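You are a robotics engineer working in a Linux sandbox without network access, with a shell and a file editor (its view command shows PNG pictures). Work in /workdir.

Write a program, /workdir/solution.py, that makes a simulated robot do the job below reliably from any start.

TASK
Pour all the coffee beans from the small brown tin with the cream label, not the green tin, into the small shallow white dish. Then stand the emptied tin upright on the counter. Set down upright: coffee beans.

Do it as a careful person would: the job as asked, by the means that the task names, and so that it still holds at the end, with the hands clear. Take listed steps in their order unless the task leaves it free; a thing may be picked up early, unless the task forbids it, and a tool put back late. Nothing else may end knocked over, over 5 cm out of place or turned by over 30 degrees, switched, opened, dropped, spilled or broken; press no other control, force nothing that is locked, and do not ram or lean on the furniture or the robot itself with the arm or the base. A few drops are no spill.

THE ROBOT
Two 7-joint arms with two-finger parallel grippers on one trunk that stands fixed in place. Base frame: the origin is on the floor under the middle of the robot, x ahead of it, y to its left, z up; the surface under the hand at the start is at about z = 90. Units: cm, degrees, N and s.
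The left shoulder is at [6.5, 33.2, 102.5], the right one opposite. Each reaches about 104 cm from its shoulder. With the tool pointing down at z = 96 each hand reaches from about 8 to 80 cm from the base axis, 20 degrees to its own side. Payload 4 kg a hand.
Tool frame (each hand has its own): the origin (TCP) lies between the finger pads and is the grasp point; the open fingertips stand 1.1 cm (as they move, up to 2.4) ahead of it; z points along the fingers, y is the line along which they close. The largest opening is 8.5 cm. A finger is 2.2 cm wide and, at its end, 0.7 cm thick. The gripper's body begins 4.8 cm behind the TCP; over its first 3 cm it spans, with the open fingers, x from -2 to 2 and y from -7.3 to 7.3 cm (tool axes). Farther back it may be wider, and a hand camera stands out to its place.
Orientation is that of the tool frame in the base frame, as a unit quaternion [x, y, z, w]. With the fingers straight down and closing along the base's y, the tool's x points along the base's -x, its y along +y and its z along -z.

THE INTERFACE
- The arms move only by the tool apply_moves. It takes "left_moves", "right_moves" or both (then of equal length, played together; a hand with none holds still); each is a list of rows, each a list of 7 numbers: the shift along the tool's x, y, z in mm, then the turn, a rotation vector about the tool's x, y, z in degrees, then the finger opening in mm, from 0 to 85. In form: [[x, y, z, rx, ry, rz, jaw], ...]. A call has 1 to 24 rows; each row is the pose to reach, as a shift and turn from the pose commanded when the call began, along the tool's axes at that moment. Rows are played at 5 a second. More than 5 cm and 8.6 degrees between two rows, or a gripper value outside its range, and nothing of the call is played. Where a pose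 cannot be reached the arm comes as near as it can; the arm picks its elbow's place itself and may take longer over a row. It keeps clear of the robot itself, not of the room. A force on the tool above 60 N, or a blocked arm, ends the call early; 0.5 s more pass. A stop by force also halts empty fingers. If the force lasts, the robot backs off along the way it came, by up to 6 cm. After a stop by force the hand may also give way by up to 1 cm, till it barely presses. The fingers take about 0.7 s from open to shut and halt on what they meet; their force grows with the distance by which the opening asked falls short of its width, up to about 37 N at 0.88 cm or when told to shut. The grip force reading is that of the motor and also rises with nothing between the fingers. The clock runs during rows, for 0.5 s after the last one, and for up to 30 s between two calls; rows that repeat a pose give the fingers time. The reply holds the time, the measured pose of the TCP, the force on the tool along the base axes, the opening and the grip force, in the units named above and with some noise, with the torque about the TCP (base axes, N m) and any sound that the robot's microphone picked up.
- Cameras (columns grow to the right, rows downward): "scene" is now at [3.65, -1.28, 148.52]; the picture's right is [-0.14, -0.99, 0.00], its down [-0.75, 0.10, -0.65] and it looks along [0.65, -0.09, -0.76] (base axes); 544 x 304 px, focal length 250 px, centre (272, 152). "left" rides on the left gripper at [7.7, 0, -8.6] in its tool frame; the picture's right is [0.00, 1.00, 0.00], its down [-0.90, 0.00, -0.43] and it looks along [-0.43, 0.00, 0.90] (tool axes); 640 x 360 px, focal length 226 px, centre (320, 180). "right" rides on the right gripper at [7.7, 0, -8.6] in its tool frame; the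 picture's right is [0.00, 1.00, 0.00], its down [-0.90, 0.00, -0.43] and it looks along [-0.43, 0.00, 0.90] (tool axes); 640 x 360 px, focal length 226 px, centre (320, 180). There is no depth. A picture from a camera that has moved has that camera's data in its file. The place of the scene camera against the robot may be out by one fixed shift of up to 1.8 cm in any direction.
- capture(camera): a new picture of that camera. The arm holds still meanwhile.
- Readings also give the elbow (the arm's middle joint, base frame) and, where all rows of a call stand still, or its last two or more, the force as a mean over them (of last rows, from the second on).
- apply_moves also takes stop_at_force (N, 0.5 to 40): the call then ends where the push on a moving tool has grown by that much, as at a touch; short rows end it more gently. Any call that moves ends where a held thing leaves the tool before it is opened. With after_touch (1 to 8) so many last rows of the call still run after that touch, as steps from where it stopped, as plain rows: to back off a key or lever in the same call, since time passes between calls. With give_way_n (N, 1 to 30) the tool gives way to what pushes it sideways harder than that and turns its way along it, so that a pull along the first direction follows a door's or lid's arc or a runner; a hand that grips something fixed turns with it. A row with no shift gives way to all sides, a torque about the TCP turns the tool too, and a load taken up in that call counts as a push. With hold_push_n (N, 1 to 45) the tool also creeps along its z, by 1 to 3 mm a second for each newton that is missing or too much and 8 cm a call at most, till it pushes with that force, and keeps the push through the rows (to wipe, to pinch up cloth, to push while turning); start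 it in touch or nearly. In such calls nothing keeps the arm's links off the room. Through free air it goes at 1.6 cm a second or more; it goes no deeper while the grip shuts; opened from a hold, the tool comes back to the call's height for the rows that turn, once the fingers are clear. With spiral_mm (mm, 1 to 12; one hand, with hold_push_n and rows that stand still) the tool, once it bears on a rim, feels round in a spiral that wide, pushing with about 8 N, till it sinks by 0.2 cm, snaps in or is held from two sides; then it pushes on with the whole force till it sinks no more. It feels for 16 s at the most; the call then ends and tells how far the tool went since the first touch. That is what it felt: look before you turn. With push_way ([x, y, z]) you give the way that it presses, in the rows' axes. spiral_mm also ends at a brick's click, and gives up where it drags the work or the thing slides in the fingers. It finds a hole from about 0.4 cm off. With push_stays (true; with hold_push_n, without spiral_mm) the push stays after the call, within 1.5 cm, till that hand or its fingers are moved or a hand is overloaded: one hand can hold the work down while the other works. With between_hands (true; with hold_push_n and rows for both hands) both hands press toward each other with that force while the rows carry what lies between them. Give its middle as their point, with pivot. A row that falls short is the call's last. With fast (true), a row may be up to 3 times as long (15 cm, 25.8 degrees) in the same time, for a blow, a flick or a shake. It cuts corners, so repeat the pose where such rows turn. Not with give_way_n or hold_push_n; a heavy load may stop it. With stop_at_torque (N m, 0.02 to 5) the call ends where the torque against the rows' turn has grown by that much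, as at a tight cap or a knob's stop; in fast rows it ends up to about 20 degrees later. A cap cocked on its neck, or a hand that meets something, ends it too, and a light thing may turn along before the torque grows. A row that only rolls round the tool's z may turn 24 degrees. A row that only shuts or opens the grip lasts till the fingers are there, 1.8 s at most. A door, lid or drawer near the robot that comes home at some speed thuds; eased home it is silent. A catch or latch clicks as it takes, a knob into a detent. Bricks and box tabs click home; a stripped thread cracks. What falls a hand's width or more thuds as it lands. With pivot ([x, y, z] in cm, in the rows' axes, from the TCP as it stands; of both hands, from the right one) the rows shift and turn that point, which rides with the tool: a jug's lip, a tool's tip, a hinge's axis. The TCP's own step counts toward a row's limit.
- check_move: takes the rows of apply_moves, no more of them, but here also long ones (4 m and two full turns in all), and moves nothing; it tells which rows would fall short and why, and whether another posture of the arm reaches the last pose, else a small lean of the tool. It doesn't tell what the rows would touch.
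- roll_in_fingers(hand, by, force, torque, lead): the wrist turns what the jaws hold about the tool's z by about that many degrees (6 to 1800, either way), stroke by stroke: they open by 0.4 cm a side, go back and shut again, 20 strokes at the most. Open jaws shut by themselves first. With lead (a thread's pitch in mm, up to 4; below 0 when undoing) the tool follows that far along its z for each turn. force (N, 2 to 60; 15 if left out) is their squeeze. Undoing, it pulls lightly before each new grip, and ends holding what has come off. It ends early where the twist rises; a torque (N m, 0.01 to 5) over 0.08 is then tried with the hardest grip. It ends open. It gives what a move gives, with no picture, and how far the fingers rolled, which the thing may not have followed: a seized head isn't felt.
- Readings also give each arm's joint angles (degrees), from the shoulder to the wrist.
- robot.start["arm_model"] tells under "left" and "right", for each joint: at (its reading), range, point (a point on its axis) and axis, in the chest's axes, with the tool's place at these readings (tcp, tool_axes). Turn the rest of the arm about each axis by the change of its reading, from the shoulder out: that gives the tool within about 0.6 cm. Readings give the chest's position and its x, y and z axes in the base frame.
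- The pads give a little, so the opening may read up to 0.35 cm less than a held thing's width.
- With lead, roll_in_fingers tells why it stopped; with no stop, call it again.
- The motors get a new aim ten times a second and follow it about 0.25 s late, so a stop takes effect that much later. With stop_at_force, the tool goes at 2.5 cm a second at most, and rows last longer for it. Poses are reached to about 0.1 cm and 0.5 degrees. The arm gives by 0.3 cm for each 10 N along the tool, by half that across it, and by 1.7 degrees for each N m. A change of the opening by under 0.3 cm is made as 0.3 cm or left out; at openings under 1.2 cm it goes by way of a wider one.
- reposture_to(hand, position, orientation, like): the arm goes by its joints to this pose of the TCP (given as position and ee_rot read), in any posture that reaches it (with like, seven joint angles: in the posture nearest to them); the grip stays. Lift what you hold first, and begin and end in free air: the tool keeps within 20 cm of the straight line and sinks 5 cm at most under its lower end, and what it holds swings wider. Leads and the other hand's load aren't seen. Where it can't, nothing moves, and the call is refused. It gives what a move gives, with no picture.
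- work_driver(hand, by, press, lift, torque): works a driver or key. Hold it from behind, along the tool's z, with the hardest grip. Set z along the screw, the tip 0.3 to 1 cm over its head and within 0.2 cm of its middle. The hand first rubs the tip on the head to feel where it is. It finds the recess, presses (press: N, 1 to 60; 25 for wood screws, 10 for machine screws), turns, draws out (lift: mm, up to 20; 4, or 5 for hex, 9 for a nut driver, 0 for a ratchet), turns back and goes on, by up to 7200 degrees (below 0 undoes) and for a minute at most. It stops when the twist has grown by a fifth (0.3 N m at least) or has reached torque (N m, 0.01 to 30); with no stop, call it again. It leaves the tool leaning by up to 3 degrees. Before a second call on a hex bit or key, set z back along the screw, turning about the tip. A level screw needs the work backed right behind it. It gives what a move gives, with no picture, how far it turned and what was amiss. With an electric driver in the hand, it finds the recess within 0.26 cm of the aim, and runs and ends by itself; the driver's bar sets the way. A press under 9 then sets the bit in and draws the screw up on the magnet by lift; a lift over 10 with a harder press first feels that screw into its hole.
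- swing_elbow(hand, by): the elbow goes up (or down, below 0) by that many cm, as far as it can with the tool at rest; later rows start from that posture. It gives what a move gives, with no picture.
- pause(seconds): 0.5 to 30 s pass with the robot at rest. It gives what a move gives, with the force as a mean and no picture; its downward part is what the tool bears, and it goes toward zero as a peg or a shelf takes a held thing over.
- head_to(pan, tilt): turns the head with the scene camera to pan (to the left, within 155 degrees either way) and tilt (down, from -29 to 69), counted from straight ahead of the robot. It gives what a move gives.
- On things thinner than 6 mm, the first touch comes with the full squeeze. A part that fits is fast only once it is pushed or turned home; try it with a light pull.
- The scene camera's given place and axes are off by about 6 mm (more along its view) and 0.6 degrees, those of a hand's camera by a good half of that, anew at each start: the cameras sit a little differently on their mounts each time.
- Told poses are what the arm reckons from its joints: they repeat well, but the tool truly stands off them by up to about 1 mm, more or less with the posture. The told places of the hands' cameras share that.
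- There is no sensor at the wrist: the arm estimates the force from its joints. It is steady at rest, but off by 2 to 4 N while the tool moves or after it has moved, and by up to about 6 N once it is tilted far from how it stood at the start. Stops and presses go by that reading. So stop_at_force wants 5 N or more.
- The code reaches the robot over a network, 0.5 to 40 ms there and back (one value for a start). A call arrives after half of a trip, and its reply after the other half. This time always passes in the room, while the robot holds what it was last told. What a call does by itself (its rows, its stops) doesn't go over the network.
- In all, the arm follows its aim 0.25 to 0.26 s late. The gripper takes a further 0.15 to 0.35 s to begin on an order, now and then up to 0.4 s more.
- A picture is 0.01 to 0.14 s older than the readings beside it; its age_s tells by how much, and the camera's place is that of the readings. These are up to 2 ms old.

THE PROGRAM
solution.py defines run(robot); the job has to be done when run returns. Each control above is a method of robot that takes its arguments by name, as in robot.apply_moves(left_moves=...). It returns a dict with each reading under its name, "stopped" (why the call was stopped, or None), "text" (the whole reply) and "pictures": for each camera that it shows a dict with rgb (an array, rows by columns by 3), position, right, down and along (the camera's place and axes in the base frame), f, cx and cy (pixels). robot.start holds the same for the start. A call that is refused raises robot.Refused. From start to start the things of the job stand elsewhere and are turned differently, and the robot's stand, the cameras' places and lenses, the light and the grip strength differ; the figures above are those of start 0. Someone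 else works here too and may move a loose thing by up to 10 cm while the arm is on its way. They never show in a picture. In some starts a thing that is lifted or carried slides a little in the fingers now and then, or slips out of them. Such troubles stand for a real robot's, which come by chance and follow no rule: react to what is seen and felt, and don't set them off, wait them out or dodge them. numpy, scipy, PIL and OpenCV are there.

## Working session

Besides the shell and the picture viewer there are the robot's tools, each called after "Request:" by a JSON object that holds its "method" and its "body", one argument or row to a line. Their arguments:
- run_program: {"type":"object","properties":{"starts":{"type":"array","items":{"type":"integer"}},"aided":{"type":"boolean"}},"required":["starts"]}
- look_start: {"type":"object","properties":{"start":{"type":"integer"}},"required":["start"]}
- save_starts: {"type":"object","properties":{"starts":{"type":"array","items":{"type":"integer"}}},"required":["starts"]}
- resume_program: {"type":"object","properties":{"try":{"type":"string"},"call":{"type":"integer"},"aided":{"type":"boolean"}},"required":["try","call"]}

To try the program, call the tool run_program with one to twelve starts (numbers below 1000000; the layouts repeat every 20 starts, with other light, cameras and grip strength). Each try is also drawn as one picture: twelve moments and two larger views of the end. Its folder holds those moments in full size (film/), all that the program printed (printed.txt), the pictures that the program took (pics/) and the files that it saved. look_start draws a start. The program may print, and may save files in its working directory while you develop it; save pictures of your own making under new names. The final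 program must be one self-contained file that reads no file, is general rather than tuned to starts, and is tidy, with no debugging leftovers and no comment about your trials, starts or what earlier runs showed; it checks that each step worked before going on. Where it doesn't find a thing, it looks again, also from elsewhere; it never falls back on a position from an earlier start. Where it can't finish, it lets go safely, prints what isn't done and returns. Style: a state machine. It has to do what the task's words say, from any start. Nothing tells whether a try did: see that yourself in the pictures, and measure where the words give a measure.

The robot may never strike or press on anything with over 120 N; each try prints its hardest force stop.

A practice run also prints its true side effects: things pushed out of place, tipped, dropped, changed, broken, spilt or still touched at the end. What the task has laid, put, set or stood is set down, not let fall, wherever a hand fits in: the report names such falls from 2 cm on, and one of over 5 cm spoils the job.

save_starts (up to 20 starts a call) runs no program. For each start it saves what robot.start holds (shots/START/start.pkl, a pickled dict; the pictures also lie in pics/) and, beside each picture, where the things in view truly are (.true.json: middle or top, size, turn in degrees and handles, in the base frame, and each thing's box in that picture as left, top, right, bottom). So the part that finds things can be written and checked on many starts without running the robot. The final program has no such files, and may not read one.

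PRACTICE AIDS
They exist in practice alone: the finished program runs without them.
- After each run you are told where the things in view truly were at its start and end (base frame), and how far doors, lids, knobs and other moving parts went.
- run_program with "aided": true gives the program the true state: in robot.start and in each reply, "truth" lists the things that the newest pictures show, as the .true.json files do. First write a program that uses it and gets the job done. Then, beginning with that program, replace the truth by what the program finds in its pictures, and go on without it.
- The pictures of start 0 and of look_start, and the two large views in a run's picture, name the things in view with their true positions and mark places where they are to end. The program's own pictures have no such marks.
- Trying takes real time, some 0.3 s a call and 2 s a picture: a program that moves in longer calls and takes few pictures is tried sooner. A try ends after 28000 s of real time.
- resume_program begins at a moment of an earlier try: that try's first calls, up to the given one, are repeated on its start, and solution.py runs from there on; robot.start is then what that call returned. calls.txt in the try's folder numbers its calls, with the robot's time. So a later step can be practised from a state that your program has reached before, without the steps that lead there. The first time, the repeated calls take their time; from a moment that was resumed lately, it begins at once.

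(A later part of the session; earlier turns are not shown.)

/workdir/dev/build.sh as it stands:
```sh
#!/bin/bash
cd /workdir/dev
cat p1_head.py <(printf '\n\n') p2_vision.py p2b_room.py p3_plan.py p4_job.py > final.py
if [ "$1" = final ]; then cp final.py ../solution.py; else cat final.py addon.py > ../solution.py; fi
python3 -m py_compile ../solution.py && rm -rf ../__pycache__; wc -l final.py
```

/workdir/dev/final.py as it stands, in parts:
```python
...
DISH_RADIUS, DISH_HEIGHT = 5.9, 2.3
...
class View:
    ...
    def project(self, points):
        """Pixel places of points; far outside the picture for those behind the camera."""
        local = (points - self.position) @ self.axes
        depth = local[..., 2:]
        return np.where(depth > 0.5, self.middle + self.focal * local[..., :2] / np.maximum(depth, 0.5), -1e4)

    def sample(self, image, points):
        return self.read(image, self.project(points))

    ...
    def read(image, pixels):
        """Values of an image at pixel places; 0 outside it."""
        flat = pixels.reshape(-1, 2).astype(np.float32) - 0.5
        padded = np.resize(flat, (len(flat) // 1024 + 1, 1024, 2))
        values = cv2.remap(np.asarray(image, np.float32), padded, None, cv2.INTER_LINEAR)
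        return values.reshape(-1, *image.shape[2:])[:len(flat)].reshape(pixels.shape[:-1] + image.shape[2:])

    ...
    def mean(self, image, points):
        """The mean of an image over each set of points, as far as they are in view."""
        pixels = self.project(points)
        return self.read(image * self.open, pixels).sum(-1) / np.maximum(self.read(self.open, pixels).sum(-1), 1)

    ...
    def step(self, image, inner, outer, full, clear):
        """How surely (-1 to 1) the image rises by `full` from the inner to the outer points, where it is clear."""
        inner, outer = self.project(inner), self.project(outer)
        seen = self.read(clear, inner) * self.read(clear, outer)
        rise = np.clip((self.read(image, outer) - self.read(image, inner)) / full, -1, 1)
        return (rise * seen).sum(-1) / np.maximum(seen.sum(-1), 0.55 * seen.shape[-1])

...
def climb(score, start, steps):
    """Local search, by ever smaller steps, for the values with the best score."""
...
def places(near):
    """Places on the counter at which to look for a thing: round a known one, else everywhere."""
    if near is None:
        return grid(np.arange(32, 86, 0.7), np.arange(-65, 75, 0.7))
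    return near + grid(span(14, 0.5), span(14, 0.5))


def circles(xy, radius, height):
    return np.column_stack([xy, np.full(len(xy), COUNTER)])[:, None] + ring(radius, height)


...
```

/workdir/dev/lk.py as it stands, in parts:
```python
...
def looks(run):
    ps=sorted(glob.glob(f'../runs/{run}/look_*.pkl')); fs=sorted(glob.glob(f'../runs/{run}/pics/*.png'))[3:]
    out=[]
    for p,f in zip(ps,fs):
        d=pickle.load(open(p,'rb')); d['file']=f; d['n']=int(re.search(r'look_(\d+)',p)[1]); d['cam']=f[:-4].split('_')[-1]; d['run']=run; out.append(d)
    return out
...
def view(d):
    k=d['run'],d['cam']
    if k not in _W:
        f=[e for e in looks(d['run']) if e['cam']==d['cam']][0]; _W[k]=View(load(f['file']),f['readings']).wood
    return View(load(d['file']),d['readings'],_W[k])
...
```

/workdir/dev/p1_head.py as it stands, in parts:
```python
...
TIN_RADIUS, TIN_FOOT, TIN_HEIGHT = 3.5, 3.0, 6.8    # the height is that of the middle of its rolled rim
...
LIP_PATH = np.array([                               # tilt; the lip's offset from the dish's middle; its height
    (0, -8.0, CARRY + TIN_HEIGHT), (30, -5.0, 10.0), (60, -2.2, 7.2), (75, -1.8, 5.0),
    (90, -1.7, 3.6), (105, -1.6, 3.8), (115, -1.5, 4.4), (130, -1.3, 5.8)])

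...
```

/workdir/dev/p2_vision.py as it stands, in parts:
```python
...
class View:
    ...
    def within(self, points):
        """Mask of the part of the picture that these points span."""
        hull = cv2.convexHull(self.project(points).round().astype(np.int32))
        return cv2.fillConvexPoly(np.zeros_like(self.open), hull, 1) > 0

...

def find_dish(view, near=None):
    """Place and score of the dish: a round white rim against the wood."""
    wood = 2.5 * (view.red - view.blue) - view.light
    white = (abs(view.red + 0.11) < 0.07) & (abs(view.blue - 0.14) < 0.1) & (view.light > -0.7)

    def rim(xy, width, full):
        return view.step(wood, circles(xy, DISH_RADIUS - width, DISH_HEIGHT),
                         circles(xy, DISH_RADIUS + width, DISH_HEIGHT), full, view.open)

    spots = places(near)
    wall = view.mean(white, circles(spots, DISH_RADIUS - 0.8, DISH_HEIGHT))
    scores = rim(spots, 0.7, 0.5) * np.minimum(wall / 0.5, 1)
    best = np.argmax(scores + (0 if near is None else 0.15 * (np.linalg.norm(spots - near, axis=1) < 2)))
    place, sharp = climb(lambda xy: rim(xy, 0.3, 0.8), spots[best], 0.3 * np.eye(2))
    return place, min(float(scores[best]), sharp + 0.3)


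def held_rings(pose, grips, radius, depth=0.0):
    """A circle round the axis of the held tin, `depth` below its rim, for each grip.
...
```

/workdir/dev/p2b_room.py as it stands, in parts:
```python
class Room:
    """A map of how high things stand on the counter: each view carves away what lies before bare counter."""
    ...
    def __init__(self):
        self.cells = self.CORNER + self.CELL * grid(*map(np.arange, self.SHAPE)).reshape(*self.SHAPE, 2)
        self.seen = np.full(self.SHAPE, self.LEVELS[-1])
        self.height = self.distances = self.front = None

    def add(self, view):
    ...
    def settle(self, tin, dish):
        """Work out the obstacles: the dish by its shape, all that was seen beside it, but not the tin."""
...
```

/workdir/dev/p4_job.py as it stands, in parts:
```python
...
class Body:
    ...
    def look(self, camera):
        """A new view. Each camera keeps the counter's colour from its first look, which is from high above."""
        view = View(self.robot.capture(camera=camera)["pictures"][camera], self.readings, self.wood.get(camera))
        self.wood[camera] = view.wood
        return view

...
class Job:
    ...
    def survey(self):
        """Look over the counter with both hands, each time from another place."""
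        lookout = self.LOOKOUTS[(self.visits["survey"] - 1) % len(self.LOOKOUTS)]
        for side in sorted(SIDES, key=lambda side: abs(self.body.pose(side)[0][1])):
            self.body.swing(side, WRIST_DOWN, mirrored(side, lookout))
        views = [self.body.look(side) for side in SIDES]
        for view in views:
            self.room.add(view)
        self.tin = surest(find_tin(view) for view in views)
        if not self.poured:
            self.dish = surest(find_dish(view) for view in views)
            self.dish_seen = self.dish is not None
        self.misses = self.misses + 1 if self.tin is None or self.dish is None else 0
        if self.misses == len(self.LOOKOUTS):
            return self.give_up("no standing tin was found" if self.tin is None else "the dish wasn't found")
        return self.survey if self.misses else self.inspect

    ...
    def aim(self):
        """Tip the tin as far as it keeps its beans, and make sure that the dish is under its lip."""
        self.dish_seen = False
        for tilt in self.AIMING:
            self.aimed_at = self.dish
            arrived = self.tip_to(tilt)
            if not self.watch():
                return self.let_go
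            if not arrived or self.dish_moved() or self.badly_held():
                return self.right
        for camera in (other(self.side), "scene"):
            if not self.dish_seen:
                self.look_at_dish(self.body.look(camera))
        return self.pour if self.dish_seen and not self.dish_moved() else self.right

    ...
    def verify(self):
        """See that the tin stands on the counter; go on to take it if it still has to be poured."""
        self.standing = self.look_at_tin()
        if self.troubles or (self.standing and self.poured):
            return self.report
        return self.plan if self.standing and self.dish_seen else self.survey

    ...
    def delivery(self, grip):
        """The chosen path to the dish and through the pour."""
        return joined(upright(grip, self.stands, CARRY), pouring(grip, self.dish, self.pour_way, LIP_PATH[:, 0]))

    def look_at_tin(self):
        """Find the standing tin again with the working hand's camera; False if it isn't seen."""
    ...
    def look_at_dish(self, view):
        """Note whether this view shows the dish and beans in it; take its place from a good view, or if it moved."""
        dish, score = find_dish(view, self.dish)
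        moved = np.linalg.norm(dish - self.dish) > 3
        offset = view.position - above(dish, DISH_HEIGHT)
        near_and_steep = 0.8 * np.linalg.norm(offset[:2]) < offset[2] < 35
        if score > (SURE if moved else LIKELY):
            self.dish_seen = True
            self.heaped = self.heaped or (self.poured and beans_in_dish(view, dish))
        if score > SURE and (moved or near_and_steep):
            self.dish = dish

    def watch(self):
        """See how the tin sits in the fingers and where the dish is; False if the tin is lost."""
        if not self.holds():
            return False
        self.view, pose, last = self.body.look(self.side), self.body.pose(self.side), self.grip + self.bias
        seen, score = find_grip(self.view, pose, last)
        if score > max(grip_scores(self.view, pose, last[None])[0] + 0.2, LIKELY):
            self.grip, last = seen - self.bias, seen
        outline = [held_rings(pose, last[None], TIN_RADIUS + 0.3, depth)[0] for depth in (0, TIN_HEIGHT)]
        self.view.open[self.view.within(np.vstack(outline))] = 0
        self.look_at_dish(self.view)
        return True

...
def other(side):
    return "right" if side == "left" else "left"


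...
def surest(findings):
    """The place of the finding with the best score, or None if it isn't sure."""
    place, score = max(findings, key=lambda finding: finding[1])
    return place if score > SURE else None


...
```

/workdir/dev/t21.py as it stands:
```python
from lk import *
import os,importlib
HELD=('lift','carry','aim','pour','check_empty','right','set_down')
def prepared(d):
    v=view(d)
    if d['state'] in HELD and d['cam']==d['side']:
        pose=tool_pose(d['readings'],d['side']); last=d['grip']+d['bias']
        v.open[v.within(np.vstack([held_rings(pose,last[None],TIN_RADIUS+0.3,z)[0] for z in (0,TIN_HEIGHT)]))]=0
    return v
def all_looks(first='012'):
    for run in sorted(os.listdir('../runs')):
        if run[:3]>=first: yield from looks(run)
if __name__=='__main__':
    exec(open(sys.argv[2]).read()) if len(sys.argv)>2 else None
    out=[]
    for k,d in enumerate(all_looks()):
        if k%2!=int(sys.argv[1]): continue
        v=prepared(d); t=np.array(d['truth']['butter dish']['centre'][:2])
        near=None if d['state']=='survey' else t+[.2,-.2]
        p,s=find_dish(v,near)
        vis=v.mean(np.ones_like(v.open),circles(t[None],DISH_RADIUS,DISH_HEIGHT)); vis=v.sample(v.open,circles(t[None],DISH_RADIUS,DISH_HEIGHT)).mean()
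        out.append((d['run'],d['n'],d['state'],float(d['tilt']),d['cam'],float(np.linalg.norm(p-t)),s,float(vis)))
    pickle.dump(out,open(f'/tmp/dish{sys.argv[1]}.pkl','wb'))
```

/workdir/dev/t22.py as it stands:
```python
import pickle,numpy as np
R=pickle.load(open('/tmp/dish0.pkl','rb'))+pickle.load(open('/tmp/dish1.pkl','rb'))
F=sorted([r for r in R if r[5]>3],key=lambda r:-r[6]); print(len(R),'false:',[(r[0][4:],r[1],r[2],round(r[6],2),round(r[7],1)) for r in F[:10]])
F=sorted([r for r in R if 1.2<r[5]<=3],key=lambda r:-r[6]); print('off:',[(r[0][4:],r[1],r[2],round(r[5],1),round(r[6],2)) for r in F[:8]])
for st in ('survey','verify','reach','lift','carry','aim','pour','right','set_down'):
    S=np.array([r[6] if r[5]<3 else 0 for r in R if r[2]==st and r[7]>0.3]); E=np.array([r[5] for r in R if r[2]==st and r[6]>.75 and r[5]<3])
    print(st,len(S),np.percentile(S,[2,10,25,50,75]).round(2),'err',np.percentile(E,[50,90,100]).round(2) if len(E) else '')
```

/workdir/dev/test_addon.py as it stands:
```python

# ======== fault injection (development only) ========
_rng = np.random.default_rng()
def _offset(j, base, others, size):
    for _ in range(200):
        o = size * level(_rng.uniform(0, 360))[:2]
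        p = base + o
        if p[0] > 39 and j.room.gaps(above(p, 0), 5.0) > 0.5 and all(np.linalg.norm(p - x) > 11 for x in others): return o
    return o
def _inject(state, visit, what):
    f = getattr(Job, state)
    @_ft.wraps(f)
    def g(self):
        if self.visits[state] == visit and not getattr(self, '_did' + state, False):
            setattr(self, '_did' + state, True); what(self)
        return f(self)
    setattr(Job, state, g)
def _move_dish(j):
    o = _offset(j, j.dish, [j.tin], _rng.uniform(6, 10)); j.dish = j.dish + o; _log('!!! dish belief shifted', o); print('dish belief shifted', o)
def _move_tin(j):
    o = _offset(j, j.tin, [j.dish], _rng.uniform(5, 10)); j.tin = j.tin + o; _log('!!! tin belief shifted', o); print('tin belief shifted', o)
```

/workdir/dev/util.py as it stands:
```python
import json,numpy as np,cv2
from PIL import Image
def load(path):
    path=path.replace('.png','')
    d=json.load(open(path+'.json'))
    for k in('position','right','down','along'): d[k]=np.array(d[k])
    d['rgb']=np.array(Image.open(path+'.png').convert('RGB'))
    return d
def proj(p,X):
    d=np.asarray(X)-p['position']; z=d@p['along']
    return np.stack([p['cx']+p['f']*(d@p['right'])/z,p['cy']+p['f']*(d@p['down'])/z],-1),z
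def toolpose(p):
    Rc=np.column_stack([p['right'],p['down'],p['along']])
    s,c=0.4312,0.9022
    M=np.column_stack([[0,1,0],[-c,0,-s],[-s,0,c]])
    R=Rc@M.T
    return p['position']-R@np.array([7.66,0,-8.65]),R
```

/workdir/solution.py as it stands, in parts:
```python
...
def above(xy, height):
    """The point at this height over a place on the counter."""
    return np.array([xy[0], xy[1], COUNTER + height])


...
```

View /workdir/pics/a.png

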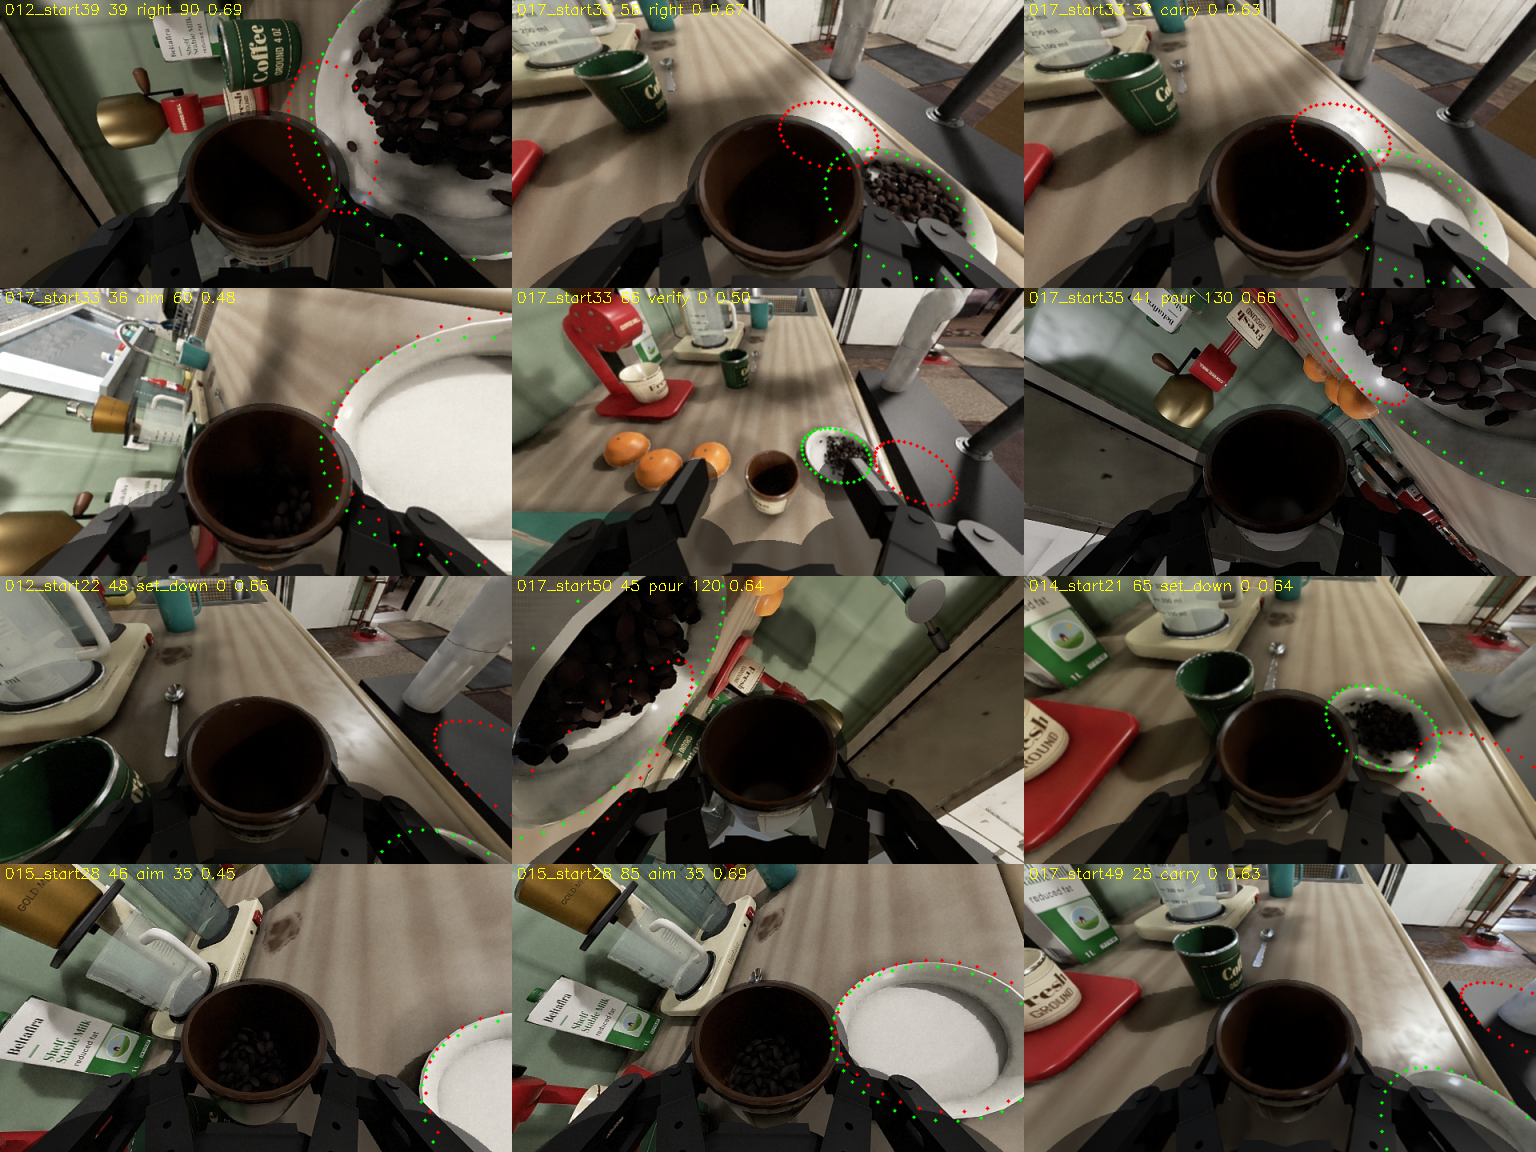

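```bash
cd /workdir/dev; cat > t23.py <<'E'
from t21 import *
rows=[]
for k,d in enumerate(all_looks()):
    if d['state'] not in ('verify','aim','right','survey') or d['tilt']>80: continue
    if k%2!=int(sys.argv[1]): continue
    v=prepared(d); t=np.array(d['truth']['butter dish']['centre'][:2])
    wood = 2.5 * (v.red - v.blue) - v.light
    def rim(xy, width, full): return v.step(wood, circles(xy, DISH_RADIUS - width, DISH_HEIGHT),circles(xy, DISH_RADIUS + width, DISH_HEIGHT), full, v.open)
    p,sharp=climb(lambda xy: rim(xy,.3,.8),t,.3*np.eye(2))
    P=circles(p[None],DISH_RADIUS-.8,DISH_HEIGHT)[0]; ok=v.sample(v.open,P)>.99
    if ok.mean()<.3: continue
    c=v.sample(v.colour,P)[ok]
    white = (abs(c[:,1] + 0.11) < 0.07) & (abs(c[:,2] - 0.14) < 0.1) & (c[:,0] > -0.7)
    rows.append((d['run'][4:],d['n'],d['state'],round(ok.mean(),2),np.median(c,0).round(2),round(white.mean(),2),round(float(rim(p[None],.7,.5)[0]),2),round(sharp,2)))
pickle.dump(rows,open(f'/tmp/r{sys.argv[1]}.pkl','wb'))
E
python3 t23.py 0 & python3 t23.py 1; wait; python3 - <<'E'
import pickle,numpy as np
np.set_printoptions(precision=2,suppress=True)
R=pickle.load(open('/tmp/r0.pkl','rb'))+pickle.load(open('/tmp/r1.pkl','rb'))
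C=np.array([r[4] for r in R]); print(np.percentile(C,[0,2,10,50,90,98,100],axis=0).T)
for r in sorted(R,key=lambda r:r[5])[:22]: print(*r)
E
```

```text
[[-1.18 -0.52 -0.29  0.24  0.53  0.59  0.69]
 [-0.14 -0.12 -0.11 -0.09 -0.08 -0.07 -0.05]
 [ 0.02  0.04  0.07  0.1   0.13  0.15  0.16]]
start25 59 aim 0.72 [-0.29 -0.08  0.04] 0.35 0.56 0.83
start25 77 right 0.72 [-0.5  -0.07  0.02] 0.35 0.46 0.82
start38 27 aim 0.83 [-0.34 -0.07  0.04] 0.37 0.92 0.98
start50 30 aim 0.72 [-0.35 -0.07  0.03] 0.38 0.9 0.95
start31 92 right 0.47 [-0.57 -0.07  0.03] 0.41 0.15 0.57
start38 50 right 0.86 [-0.6  -0.07  0.04] 0.42 0.66 0.92
start59 45 right 0.53 [-1.18 -0.07  0.11] 0.42 -0.13 0.14
start25 75 right 0.64 [-0.44 -0.07  0.03] 0.43 0.53 0.76
start25 61 aim 0.64 [-0.23 -0.08  0.04] 0.43 0.64 0.77
start50 51 right 0.58 [-0.67 -0.06  0.06] 0.43 0.54 0.65
start39 43 right 0.56 [-0.86 -0.09  0.11] 0.45 -0.01 0.19
start20 55 right 0.81 [-0.45 -0.08  0.06] 0.48 0.61 0.91
start25 79 right 0.5 [-0.36 -0.08  0.04] 0.5 0.75 0.8
start30 79 right 0.86 [-0.37 -0.07  0.07] 0.52 0.08 0.23
start42 77 verify 1.0 [-0.61 -0.07  0.08] 0.53 0.55 0.52
start31 76 aim 0.53 [-0.04 -0.07  0.06] 0.53 0.45 0.68
start59 43 right 0.78 [-0.34 -0.07  0.06] 0.54 0.29 0.74
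start38 48 right 0.67 [-0.42 -0.07  0.04] 0.54 0.57 0.86
start30 81 right 0.58 [ 0.05 -0.08  0.13] 0.57 0.21 0.31
start35 50 right 0.58 [ 0.01 -0.07  0.05] 0.57 0.63 1.0
start50 33 aim 0.58 [-0.43 -0.07  0.04] 0.57 0.62 0.7
start31 96 right 0.5 [-0.34 -0.08  0.09] 0.61 -0.37 -0.15
```

```bash
cd /workdir/dev; cat > t24.py <<'E'
from t21 import *
def variant(view, near, front, kind):
    col = view.red - view.blue
    white = (abs(view.red + 0.1) < 0.07) & (abs(view.blue - 0.11) < 0.1) & (view.light > -0.9)
    def rise(image,a,b): return view.read(image,b)-view.read(image,a)
    def rim(xy, width, full):
        a,b=view.project(circles(xy, DISH_RADIUS - width, DISH_HEIGHT)),view.project(circles(xy, DISH_RADIUS + width, DISH_HEIGHT))
        seen=view.read(view.open,a)*view.read(view.open,b); c,l=rise(col,a,b),-rise(view.light,a,b)
        r={0:2.5*c+l,1:4*c+.5*l,2:3*c+.7*abs(l),3:5*c}[kind]
        return (np.clip(r/full,-1,1)*seen).sum(-1)/np.maximum(seen.sum(-1),.55*36)
    spots = places(near); spots=spots[spots[:,0]>front+3]
    wall = view.mean(white, circles(spots, DISH_RADIUS - 0.8, DISH_HEIGHT))
    scores = rim(spots, 0.7, 0.5) * np.minimum(wall / 0.5, 1)
    out=[]
    for m in (np.linalg.norm(spots-near,axis=1)<2.5, np.linalg.norm(spots-near,axis=1)>4.5):
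        best=np.argmax(scores*m-(~m)); place, sharp = climb(lambda xy: rim(xy, 0.3, 0.8), spots[best], 0.3 * np.eye(2))
        out+=[float(scores[best]),sharp,float(np.linalg.norm(place-near))]
    return out
rows=[]
for k,d in enumerate(all_looks()):
    if d['tilt']>80 or k%2!=int(sys.argv[1]): continue
    v=prepared(d); t=np.array(d['truth']['butter dish']['centre'][:2])
    tt=d['truth']['main counter']; front=(tt.get('top') or tt['centre'])[0]-32.5
    vis=v.sample(v.open,circles(t[None],DISH_RADIUS,DISH_HEIGHT)).mean()
    rows.append((d['run'][4:],d['n'],d['state'],vis,[variant(v,t,front,k) for k in range(4)]))
pickle.dump(rows,open(f'/tmp/r{sys.argv[1]}.pkl','wb'))
E
python3 -c "
from lk import *
print(looks('017_start33')[0]['truth']['main counter'])"; time (python3 t24.py 0 & python3 t24.py 1; wait); cat > t25.py <<'E'
import pickle,numpy as np
np.set_printoptions(precision=2,suppress=True,linewidth=200)
R=pickle.load(open('/tmp/r0.pkl','rb'))+pickle.load(open('/tmp/r1.pkl','rb'))
A=np.array([r[4] for r in R]); vis=np.array([r[3] for r in R]); st=np.array([r[2] for r in R])
for k in range(A.shape[1]):
  for name,f in (('min(s,sh+.3)',lambda s,h:np.minimum(s,h+.3)),('min(s,sh+.15)',lambda s,h:np.minimum(s,h+.15)),('mean',lambda s,h:(s+h)/2)):
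    T=f(A[:,k,0],A[:,k,1]); F=f(A[:,k,3],A[:,k,4])*(A[:,k,5]>3)
    print(k,f'{name:14}','false',np.percentile(F,[50,90,99,100]),'aim',np.percentile(T[st=='aim'],[0,5,25,50]),'vis>.5',np.percentile(T[vis>.5],[1,5,25,50]),'survey',np.percentile(T[(st=='survey')&(vis>.9)],[0,5]),'err',np.percentile(A[(vis>.5),k,2],[50,90]), 'P(T>maxF)',round((T[vis>.5]>F.max()+.05).mean(),2))
E
python3 t25.py
```

```text
{'name': 'main counter', 'top': [67.5, 50.0, 90.0], 'size': [70.0, 176.0], 'yaw': 180.0}
0 min(s,sh+.3)   false [0.34 0.53 0.68 0.84] aim [0.36 0.45 0.6  0.72] vis>.5 [0.25 0.41 0.72 0.9 ] survey [0.87 0.92] err [0.55 1.23] P(T>maxF) 0.52
0 min(s,sh+.15)  false [0.31 0.47 0.61 0.69] aim [0.36 0.45 0.6  0.71] vis>.5 [0.25 0.41 0.7  0.84] survey [0.75 0.81] err [0.55 1.23] P(T>maxF) 0.71
0 mean           false [0.27 0.44 0.58 0.7 ] aim [0.31 0.45 0.59 0.73] vis>.5 [0.26 0.39 0.71 0.83] survey [0.8  0.82] err [0.55 1.23] P(T>maxF) 0.69
1 min(s,sh+.3)   false [0.32 0.51 0.6  0.68] aim [0.37 0.45 0.61 0.77] vis>.5 [0.28 0.48 0.78 0.93] survey [0.87 0.91] err [0.54 1.19] P(T>maxF) 0.81
1 min(s,sh+.15)  false [0.3  0.45 0.55 0.59] aim [0.37 0.45 0.61 0.75] vis>.5 [0.28 0.47 0.74 0.87] survey [0.72 0.76] err [0.54 1.19] P(T>maxF) 0.86
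1 mean           false [0.26 0.41 0.51 0.57] aim [0.31 0.45 0.6  0.75] vis>.5 [0.29 0.44 0.75 0.85] survey [0.79 0.8 ] err [0.54 1.19] P(T>maxF) 0.86
2 min(s,sh+.3)   false [0.42 0.58 0.71 0.85] aim [0.37 0.46 0.61 0.78] vis>.5 [0.58 0.72 0.88 0.96] survey [0.86 0.91] err [0.5  1.19] P(T>maxF) 0.7
2 min(s,sh+.15)  false [0.37 0.52 0.64 0.78] aim [0.37 0.46 0.61 0.77] vis>.5 [0.51 0.61 0.8  0.9 ] survey [0.71 0.76] err [0.5  1.19] P(T>maxF) 0.7
2 mean           false [0.34 0.48 0.6  0.74] aim [0.32 0.44 0.59 0.77] vis>.5 [0.51 0.62 0.79 0.87] survey [0.78 0.8 ] err [0.5  1.19] P(T>maxF) 0.76
3 min(s,sh+.3)   false [0.3  0.48 0.57 0.64] aim [0.35 0.42 0.61 0.8 ] vis>.5 [0.33 0.53 0.81 0.92] survey [0.81 0.82] err [0.49 1.19] P(T>maxF) 0.87
3 min(s,sh+.15)  false [0.29 0.41 0.5  0.61] aim [0.35 0.42 0.61 0.77] vis>.5 [0.33 0.5  0.74 0.86] survey [0.66 0.67] err [0.49 1.19] P(T>maxF) 0.85
3 mean           false [0.24 0.38 0.46 0.55] aim [0.29 0.42 0.59 0.74] vis>.5 [0.31 0.48 0.74 0.85] survey [0.76 0.76] err [0.49 1.19] P(T>maxF) 0.89
real	2m42.015s
user	5m20.165s
sys	0m1.448s
```

```bash
cd /workdir/dev; python3 - <<'E'
s=open('p2_vision.py').read()
s=s.replace('''def find_dish(view, near=None):
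    """Place and score of the dish: a round white rim against the wood."""
    wood = 2.5 * (view.red - view.blue) - view.light
    white = (abs(view.red + 0.11) < 0.07) & (abs(view.blue - 0.14) < 0.1) & (view.light > -0.7)
''','''def find_dish(view, front, near=None):
    """Place and score of the dish: a round white rim against the wood, beyond the counter's front edge."""
    wood = 4 * (view.red - view.blue) - view.light / 2
    white = (abs(view.red + 0.1) < 0.07) & (abs(view.blue - 0.11) < 0.1) & (view.light > -0.9)
''')
s=s.replace('''    scores = rim(spots, 0.7, 0.5) * np.minimum(wall / 0.5, 1)
''','''    scores = rim(spots, 0.7, 0.5) * np.minimum(wall / 0.5, 1) * (spots[:, 0] > front + 2)
''')
s=s.replace("sharp + 0.3)","sharp + 0.25)")
open('p2_vision.py','w').write(s)
s=open('p2b_room.py').read()
s=s.replace("        self.height = self.distances = self.front = None\n","        self.front, self.height, self.distances = self.CORNER[0], None, None\n")
open('p2b_room.py','w').write(s)
s=open('p4_job.py').read()
s=s.replace("surest(find_dish(view) for","surest(find_dish(view, self.room.front) for")
s=s.replace("find_dish(view, self.dish)","find_dish(view, self.room.front, self.dish)")
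s=s.replace('''        outline = [held_rings(pose, last[None], TIN_RADIUS + 0.3, depth)[0] for depth in (0, TIN_HEIGHT)]
        self.view.open[self.view.within(np.vstack(outline))] = 0
        self.look_at_dish(self.view)
''','''        if self.tilt < 90:                          # beyond that the camera is too low to tell the dish's rim
            outline = [held_rings(pose, last[None], TIN_RADIUS + 0.3, depth)[0] for depth in (0, TIN_HEIGHT)]
            self.view.open[self.view.within(np.vstack(outline))] = 0
            self.look_at_dish(self.view)
''')
open('p4_job.py','w').write(s)
s=open('p1_head.py').read()
print(s[s.index('LIP_PATH'):s.index('SURE')])
s=s.replace("(60, -2.2, 7.2), (75, -1.8, 5.0),","(60, -2.6, 7.2), (75, -2.2, 5.0),").replace("(90, -1.7, 3.6), (105, -1.6, 3.8), (115, -1.5, 4.4), (130, -1.3, 5.8)","(90, -2.1, 3.6), (105, -2.0, 3.8), (115, -1.9, 4.4), (130, -1.7, 5.8)")
open('p1_head.py','w').write(s)
E
./build.sh
python3 - <<'E'
s=open('t21.py').read()
s=s.replace("if k%2!=int(sys.argv[1]): continue","if k%2!=int(sys.argv[1]) or d['tilt']>=90: continue").replace("p,s=find_dish(v,near)","p,s=find_dish(v,25 if near is None else d['truth']['main counter']['top'][0]-35,near)")
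open('t21.py','w').write(s)
E
python3 t21.py 0 & python3 t21.py 1; wait; python3 t22.py; python3 - <<'E'
from lk import *
for run,seen,tin,dish in pickle.load(open('rooms.pkl','rb')):
    r=Room(); r.seen=seen; r.settle(tin,dish); print(run[9:],r.front,round(dish[0],1),end=' | ')
E
```

```text
LIP_PATH = np.array([                               # tilt; the lip's offset from the dish's middle; its height
    (0, -8.0, CARRY + TIN_HEIGHT), (30, -5.0, 10.0), (60, -2.2, 7.2), (75, -1.8, 5.0),
    (90, -1.7, 3.6), (105, -1.6, 3.8), (115, -1.5, 4.4), (130, -1.3, 5.8)])


985 final.py
709 false: [('start33', 56, 'right', 0.62, 0.4), ('start49', 54, 'set_down', 0.59, 0.1), ('start33', 10, 'reach', 0.59, 0.1), ('start22', 48, 'set_down', 0.58, 0.1), ('start29', 87, 'set_down', 0.58, 0.4), ('start29', 85, 'right', 0.58, 0.5), ('start33', 32, 'carry', 0.57, 0.4), ('start33', 30, 'carry', 0.57, 0.2), ('start33', 28, 'carry', 0.57, 0.0), ('start68', 31, 'pour', 0.56, 0.3)]
off: [('start46', 3, 'survey', 1.3, 1.0), ('start68', 3, 'survey', 1.2, 1.0), ('start26', 3, 'survey', 2.0, 1.0), ('start46', 17, 'lift', 1.6, 1.0), ('start46', 7, 'verify', 1.2, 1.0), ('start46', 20, 'carry', 1.2, 1.0), ('start26', 7, 'verify', 1.8, 0.99), ('start66', 15, 'grasp', 1.5, 0.98)]
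survey 76 [0.83 0.9  0.99 1.   1.  ] err [0.41 0.91 2.  ]
verify 59 [0.45 0.65 0.81 0.95 1.  ] err [0.48 0.98 1.79]
reach 42 [0.59 0.7  0.82 0.91 0.98] err [0.91 1.66 2.06]
lift 17 [0.58 0.67 0.75 0.88 0.97] err [0.95 1.48 1.57]
carry 88 [0.   0.4  0.57 0.73 0.91] err [0.57 1.   1.22]
aim 66 [0.52 0.59 0.63 0.75 0.89] err [0.43 0.83 1.53]
pour 26 [0.   0.   0.44 0.55 0.61] err [0.18 0.18 0.18]
right 86 [0.   0.4  0.55 0.65 0.82] err [0.37 0.66 0.89]
set_down 56 [0.   0.   0.48 0.67 0.8 ] err [0.59 1.09 1.14]
0 40.0 50.1 | 1 34.5 47.3 | 2 39.0 46.7 | 3 39.5 48.7 | 4 40.0 47.9 | 5 39.5 46.8 | 6 35.0 49.8 | 7 39.5 51.3 | 8 39.5 47.2 | 9 39.0 44.9 | 10 44.5 58.5 | 11 39.5 51.1 | 12 39.5 52.5 | 13 34.5 41.8 | 14 39.5 45.1 | 15 39.5 53.4 | 16 39.5 48.1 | 17 35.0 44.4 | 18 44.5 52.2 | 19 39.0 54.6 | 
```

```bash
cd /workdir/dev; python3 - <<'E'
s=open('p4_job.py').read()
s=s.replace('''        for camera in (other(self.side), "scene"):
            if not self.dish_seen:
                self.look_at_dish(self.body.look(camera))
        return self.pour''','''        if not self.dish_seen:
            self.look_from_afar()
        return self.pour''')
s=s.replace('''        self.standing = self.look_at_tin()
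        if self.troubles''','''        self.standing = self.look_at_tin()
        if self.poured and not self.heaped:
            self.look_from_afar()
        if self.troubles''')
s=s.replace('''    def watch(self):''','''    def look_from_afar(self):
        """Look at the dish with the idle hand's camera and the head's."""
        for camera in (other(self.side), "scene"):
            self.look_at_dish(self.body.look(camera))

    def watch(self):''')
open('p4_job.py','w').write(s)
E
./build.sh; cat test_addon.py >> ../solution.py; cat >> ../solution.py <<'E'
_bid = beans_in_dish
def beans_in_dish(view, dish):
    far = np.linalg.norm(view.position - above(dish, 0)) > 42
    return _bid(view, dish) and far
E
```

```text
991 final.py
```

Request:
{"method": "run_program", "body": {
  "starts": [53,54,86,77],
  "aided": true
}}

```text
start 53: the program ran to its end; ended at 115 s after 68 calls; force stops 0; side effects: none; picture: runs/018_start53/film.png
truly, at the start (base frame, cm): coffee bean cup middle [63.1, 11.9, 93.5], turned -102.0 degrees; butter dish middle [41.8, 18.8, 91.2], turned 118.0 degrees; main counter top [67.5, 50.0, 90.0], turned 180.0 degrees; ground coffee tin middle [65.0, -4.0, 94.0], turned -90.0 degrees; teaspoon middle [62.0, -17.0, 90.4], turned -176.0 degrees; coffee filter basket middle [77.8, -23.0, 112.7], turned -90.0 degrees; orange half middle [64.5, 21.5, 91.7], turned 180.0 degrees; coffee carafe middle [75.6, -23.0, 100.0], turned 180.0 degrees; coffee maker shower arm middle [81.1, -25.9, 120.3], turned to 0.0 degrees (shut 0.0, open 80.0); coffee mill middle [85.0, 5.0, 105.2], turned -90.0 degrees; grounds cup middle [83.5, 5.0, 94.6], turned -90.0 degrees; orange half middle [72.6, 23.8, 91.7], turned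 180.0 degrees
truly, at the end (base frame, cm): coffee bean cup middle [53.3, 8.3, 93.5], turned 126.0 degrees; butter dish middle [41.8, 18.8, 91.2], turned 118.0 degrees; main counter top [67.5, 50.0, 90.0], turned 180.0 degrees; orange half middle [64.5, 21.5, 91.7], turned 180.0 degrees; orange half middle [72.6, 23.8, 91.7], turned 180.0 degrees; ground coffee tin middle [65.0, -4.0, 94.0], turned -90.0 degrees; orange half middle [80.5, 20.5, 91.7], turned 180.0 degrees; grounds cup middle [83.5, 5.0, 94.6], turned -90.0 degrees; coffee mill middle [85.0, 5.0, 105.2], turned -90.0 degrees; coffee mill crank middle [84.0, -1.5, 111.1], turned to 0.0 degrees (shut 0.0, open 360.0); juice glass middle [80.0, 39.0, 95.4], turned 180.0 degrees; citrus press middle [80.5, 39.0, 100.2], turned -90.0 degrees; coffee mug middle [63.1, -51.2, 94.8], turned -140.0 degrees; teaspoon middle [62.0, -17.0, 90.4], turned -176.0 degrees; tea drawer middle [60.3, -8.9, 74.5], slid to 0.0 (shut 0.0, open 42.1)
truly, parts that move: coffee maker shower arm turns from 0 (shut) to 80 (open) degrees: 0 at the start, 0 to 0 on the way, 0 at the end; coffee maker switch turns from -8 (shut) to 8 (open) degrees: -8 at the start, -8 to -8 on the way, -8 at the end; tea drawer slides from 0 (shut) to 421 (open) mm: 0 at the start, 0 to 0 on the way, 0 at the end; coffee mill crank turns from 0 (shut) to 360 (open) degrees: 0 at the start, 0 to 0 on the way, 0 at the end; junk drawer slides from 0 (shut) to 421 (open) mm: 0 at the start, 0 to 0 on the way, 0 at the end
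Done: the beans are in the dish and the empty tin stands on the counter.
surve inspe verif plan get_r reach grasp lift carry aim pour check right set_d lower let_g verif repor

start 54: the program ran to its end; ended at 143 s after 83 calls; force stops 0; side effects: none; picture: runs/018_start54/film.png
truly, at the start (base frame, cm): coffee bean cup middle [70.0, 0.7, 93.5], turned -84.0 degrees; butter dish middle [45.1, -24.6, 91.2], turned 102.0 degrees; main counter top [72.5, 45.0, 90.0], turned 180.0 degrees; teaspoon middle [67.0, -22.0, 90.4], turned -176.0 degrees; waffle iron switch middle [72.0, 61.5, 92.8], turned to -8.0 degrees (shut -8.0, open 8.0)
truly, at the end (base frame, cm): coffee bean cup middle [58.6, -16.8, 93.5], turned -110.0 degrees; butter dish middle [45.1, -24.6, 91.2], turned 102.0 degrees; main counter top [72.5, 45.0, 90.0], turned 180.0 degrees; ground coffee tin middle [70.0, -9.0, 94.0], turned -90.0 degrees; teaspoon middle [67.0, -22.0, 90.4], turned -176.0 degrees; coffee filter basket middle [82.8, -28.0, 112.7], turned -90.0 degrees; coffee carafe middle [80.6, -28.0, 100.0], turned 180.0 degrees; coffee mill crank middle [89.0, -6.5, 111.1], turned to 0.0 degrees (shut 0.0, open 360.0); orange half middle [69.5, 16.5, 91.7], turned 180.0 degrees; tea drawer middle [65.3, -13.9, 74.5], slid to 0.0 (shut 0.0, open 42.1); grounds cup middle [88.5, 0.0, 94.6], turned -90.0 degrees; coffee mill middle [90.0, 0.0, 105.2], turned -90.0 degrees; coffee maker shower arm middle [86.1, -30.9, 120.3], turned to 0.0 degrees (shut 0.0, open 80.0); coffee maker middle [84.0, -35.0, 104.5], turned -90.0 degrees; coffee maker switch middle [74.2, -44.0, 92.0], turned to -8.0 degrees (shut -8.0, open 8.0); lid middle [99.0, -15.0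, 110.1], turned -90.0 degrees
truly, parts that move: waffle iron switch turns from -8 (shut) to 8 (open) degrees: -8 at the start, -8 to -8 on the way, -8 at the end; coffee mill crank turns from 0 (shut) to 360 (open) degrees: 0 at the start, 0 to 0 on the way, 0 at the end; tea drawer slides from 0 (shut) to 421 (open) mm: 0 at the start, 0 to 0 on the way, 0 at the end; coffee maker shower arm turns from 0 (shut) to 80 (open) degrees: 0 at the start, 0 to 0 on the way, 0 at the end; coffee maker switch turns from -8 (shut) to 8 (open) degrees: -8 at the start, -8 to -8 on the way, -8 at the end
Done: the beans are in the dish and the empty tin stands on the counter.
surve inspe verif plan get_r reach grasp lift set_d lower let_g verif plan get_r reach grasp lift carry aim pour check right set_d lower let_g verif repor

start 86: the program ran to its end; ended at 111 s after 65 calls; force stops 0; side effects: none; picture: runs/018_start86/film.png
truly, at the start (base frame, cm): coffee bean cup middle [40.6, 8.8, 93.5], turned 11.0 degrees; butter dish middle [49.8, -22.6, 91.2], turned -72.0 degrees; main counter top [67.5, 45.0, 90.0], turned 180.0 degrees; teaspoon middle [62.0, -22.0, 90.4], turned -176.0 degrees; orange half middle [64.5, 16.5, 91.7], turned 180.0 degrees; coffee filter basket middle [77.8, -28.0, 112.7], turned -90.0 degrees; ground coffee tin middle [65.0, -9.0, 94.0], turned -90.0 degrees; coffee maker switch middle [69.2, -44.0, 92.0], turned to -8.0 degrees (shut -8.0, open 8.0); coffee carafe middle [75.6, -28.0, 100.0], turned 180.0 degrees
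truly, at the end (base frame, cm): coffee bean cup middle [42.9, -35.9, 93.5], turned 17.0 degrees; butter dish middle [49.8, -22.6, 91.2], turned -72.0 degrees; main counter top [67.5, 45.0, 90.0], turned 180.0 degrees; teaspoon middle [62.0, -22.0, 90.4], turned -176.0 degrees; ground coffee tin middle [65.0, -9.0, 94.0], turned -90.0 degrees; coffee maker switch middle [69.2, -44.0, 92.0], turned to -8.0 degrees (shut -8.0, open 8.0); coffee filter basket middle [77.8, -28.0, 112.7], turned -90.0 degrees; coffee carafe middle [75.6, -28.0, 100.0], turned 180.0 degrees; coffee mug middle [63.1, -56.2, 94.8], turned -140.0 degrees; coffee maker tank middle [79.0, -44.2, 102.2], turned -90.0 degrees; coffee maker middle [79.0, -35.0, 104.5], turned -90.0 degrees; coffee maker shower arm middle [81.1, -30.9, 120.3], turned to 0.0 degrees (shut 0.0, open 80.0); tea drawer middle [60.3, -13.9, 74.5], slid to 0.0 (shut 0.0, open 42.1)
truly, parts that move: coffee maker switch turns from -8 (shut) to 8 (open) degrees: -8 at the start, -8 to -8 on the way, -8 at the end; coffee maker shower arm turns from 0 (shut) to 80 (open) degrees: 0 at the start, 0 to 0 on the way, 0 at the end; tea drawer slides from 0 (shut) to 421 (open) mm: 0 at the start, 0 to 0 on the way, 0 at the end; junk drawer slides from 0 (shut) to 421 (open) mm: 0 at the start, 0 to 0 on the way, 0 at the end; coffee mill crank turns from 0 (shut) to 360 (open) degrees: 0 at the start, 0 to 0 on the way, 0 at the end
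Done: the beans are in the dish and the empty tin stands on the counter.
surve inspe verif plan get_r reach grasp lift carry aim pour check right set_d lower let_g verif repor

start 77: the program ran to its end; ended at 135 s after 74 calls; force stops 0; side effects: none; picture: runs/018_start77/film.png
truly, at the start (base frame, cm): coffee bean cup middle [69.3, 0.9, 93.5], turned 24.0 degrees; butter dish middle [44.4, 15.1, 91.2], turned 117.0 degrees; main counter top [67.5, 45.0, 90.0], turned 180.0 degrees; ground coffee tin middle [65.0, -9.0, 94.0], turned -90.0 degrees; teaspoon middle [62.0, -22.0, 90.4], turned -176.0 degrees; orange half middle [64.5, 16.5, 91.7], turned 180.0 degrees
truly, at the end (base frame, cm): coffee bean cup middle [55.2, 4.7, 93.5], turned 116.0 degrees; butter dish middle [44.4, 15.1, 91.2], turned 117.0 degrees; main counter top [67.5, 45.0, 90.0], turned 180.0 degrees; ground coffee tin middle [65.0, -9.0, 94.0], turned -90.0 degrees; orange half middle [64.5, 16.5, 91.7], turned 180.0 degrees; teaspoon middle [62.0, -22.0, 90.4], turned -176.0 degrees; coffee mill crank middle [84.0, -6.5, 111.1], turned to 0.0 degrees (shut 0.0, open 360.0); orange half middle [72.6, 18.8, 91.7], turned 180.0 degrees; grounds cup middle [83.5, 0.0, 94.6], turned -90.0 degrees; coffee mill middle [85.0, 0.0, 105.2], turned -90.0 degrees; tea drawer middle [60.3, -13.9, 74.5], slid to 0.0 (shut 0.0, open 42.1); coffee filter basket middle [77.8, -28.0, 112.7], turned -90.0 degrees; coffee carafe middle [75.6, -28.0, 100.0], turned 180.0 degrees; orange half middle [80.5, 15.5, 91.7], turned 180.0 degrees; coffee maker shower arm middle [81.1, -30.9, 120.3], turned to 0.0 degrees (shut 0.0, open 80.0); waffle iron switch middle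 [67.0, 61.5, 92.8], turned to -8.0 degrees (shut -8.0, open 8.0)
truly, parts that move: coffee maker shower arm turns from 0 (shut) to 80 (open) degrees: 0 at the start, 0 to 0 on the way, 0 at the end; coffee mill crank turns from 0 (shut) to 360 (open) degrees: 0 at the start, 0 to 0 on the way, 0 at the end; tea drawer slides from 0 (shut) to 421 (open) mm: 0 at the start, 0 to 0 on the way, 0 at the end; waffle iron switch turns from -8 (shut) to 8 (open) degrees: -8 at the start, -8 to -8 on the way, -8 at the end
Done: the beans are in the dish and the empty tin stands on the counter.
surve inspe verif plan get_r reach grasp lift carry aim pour check right set_d lower let_g verif repor
```

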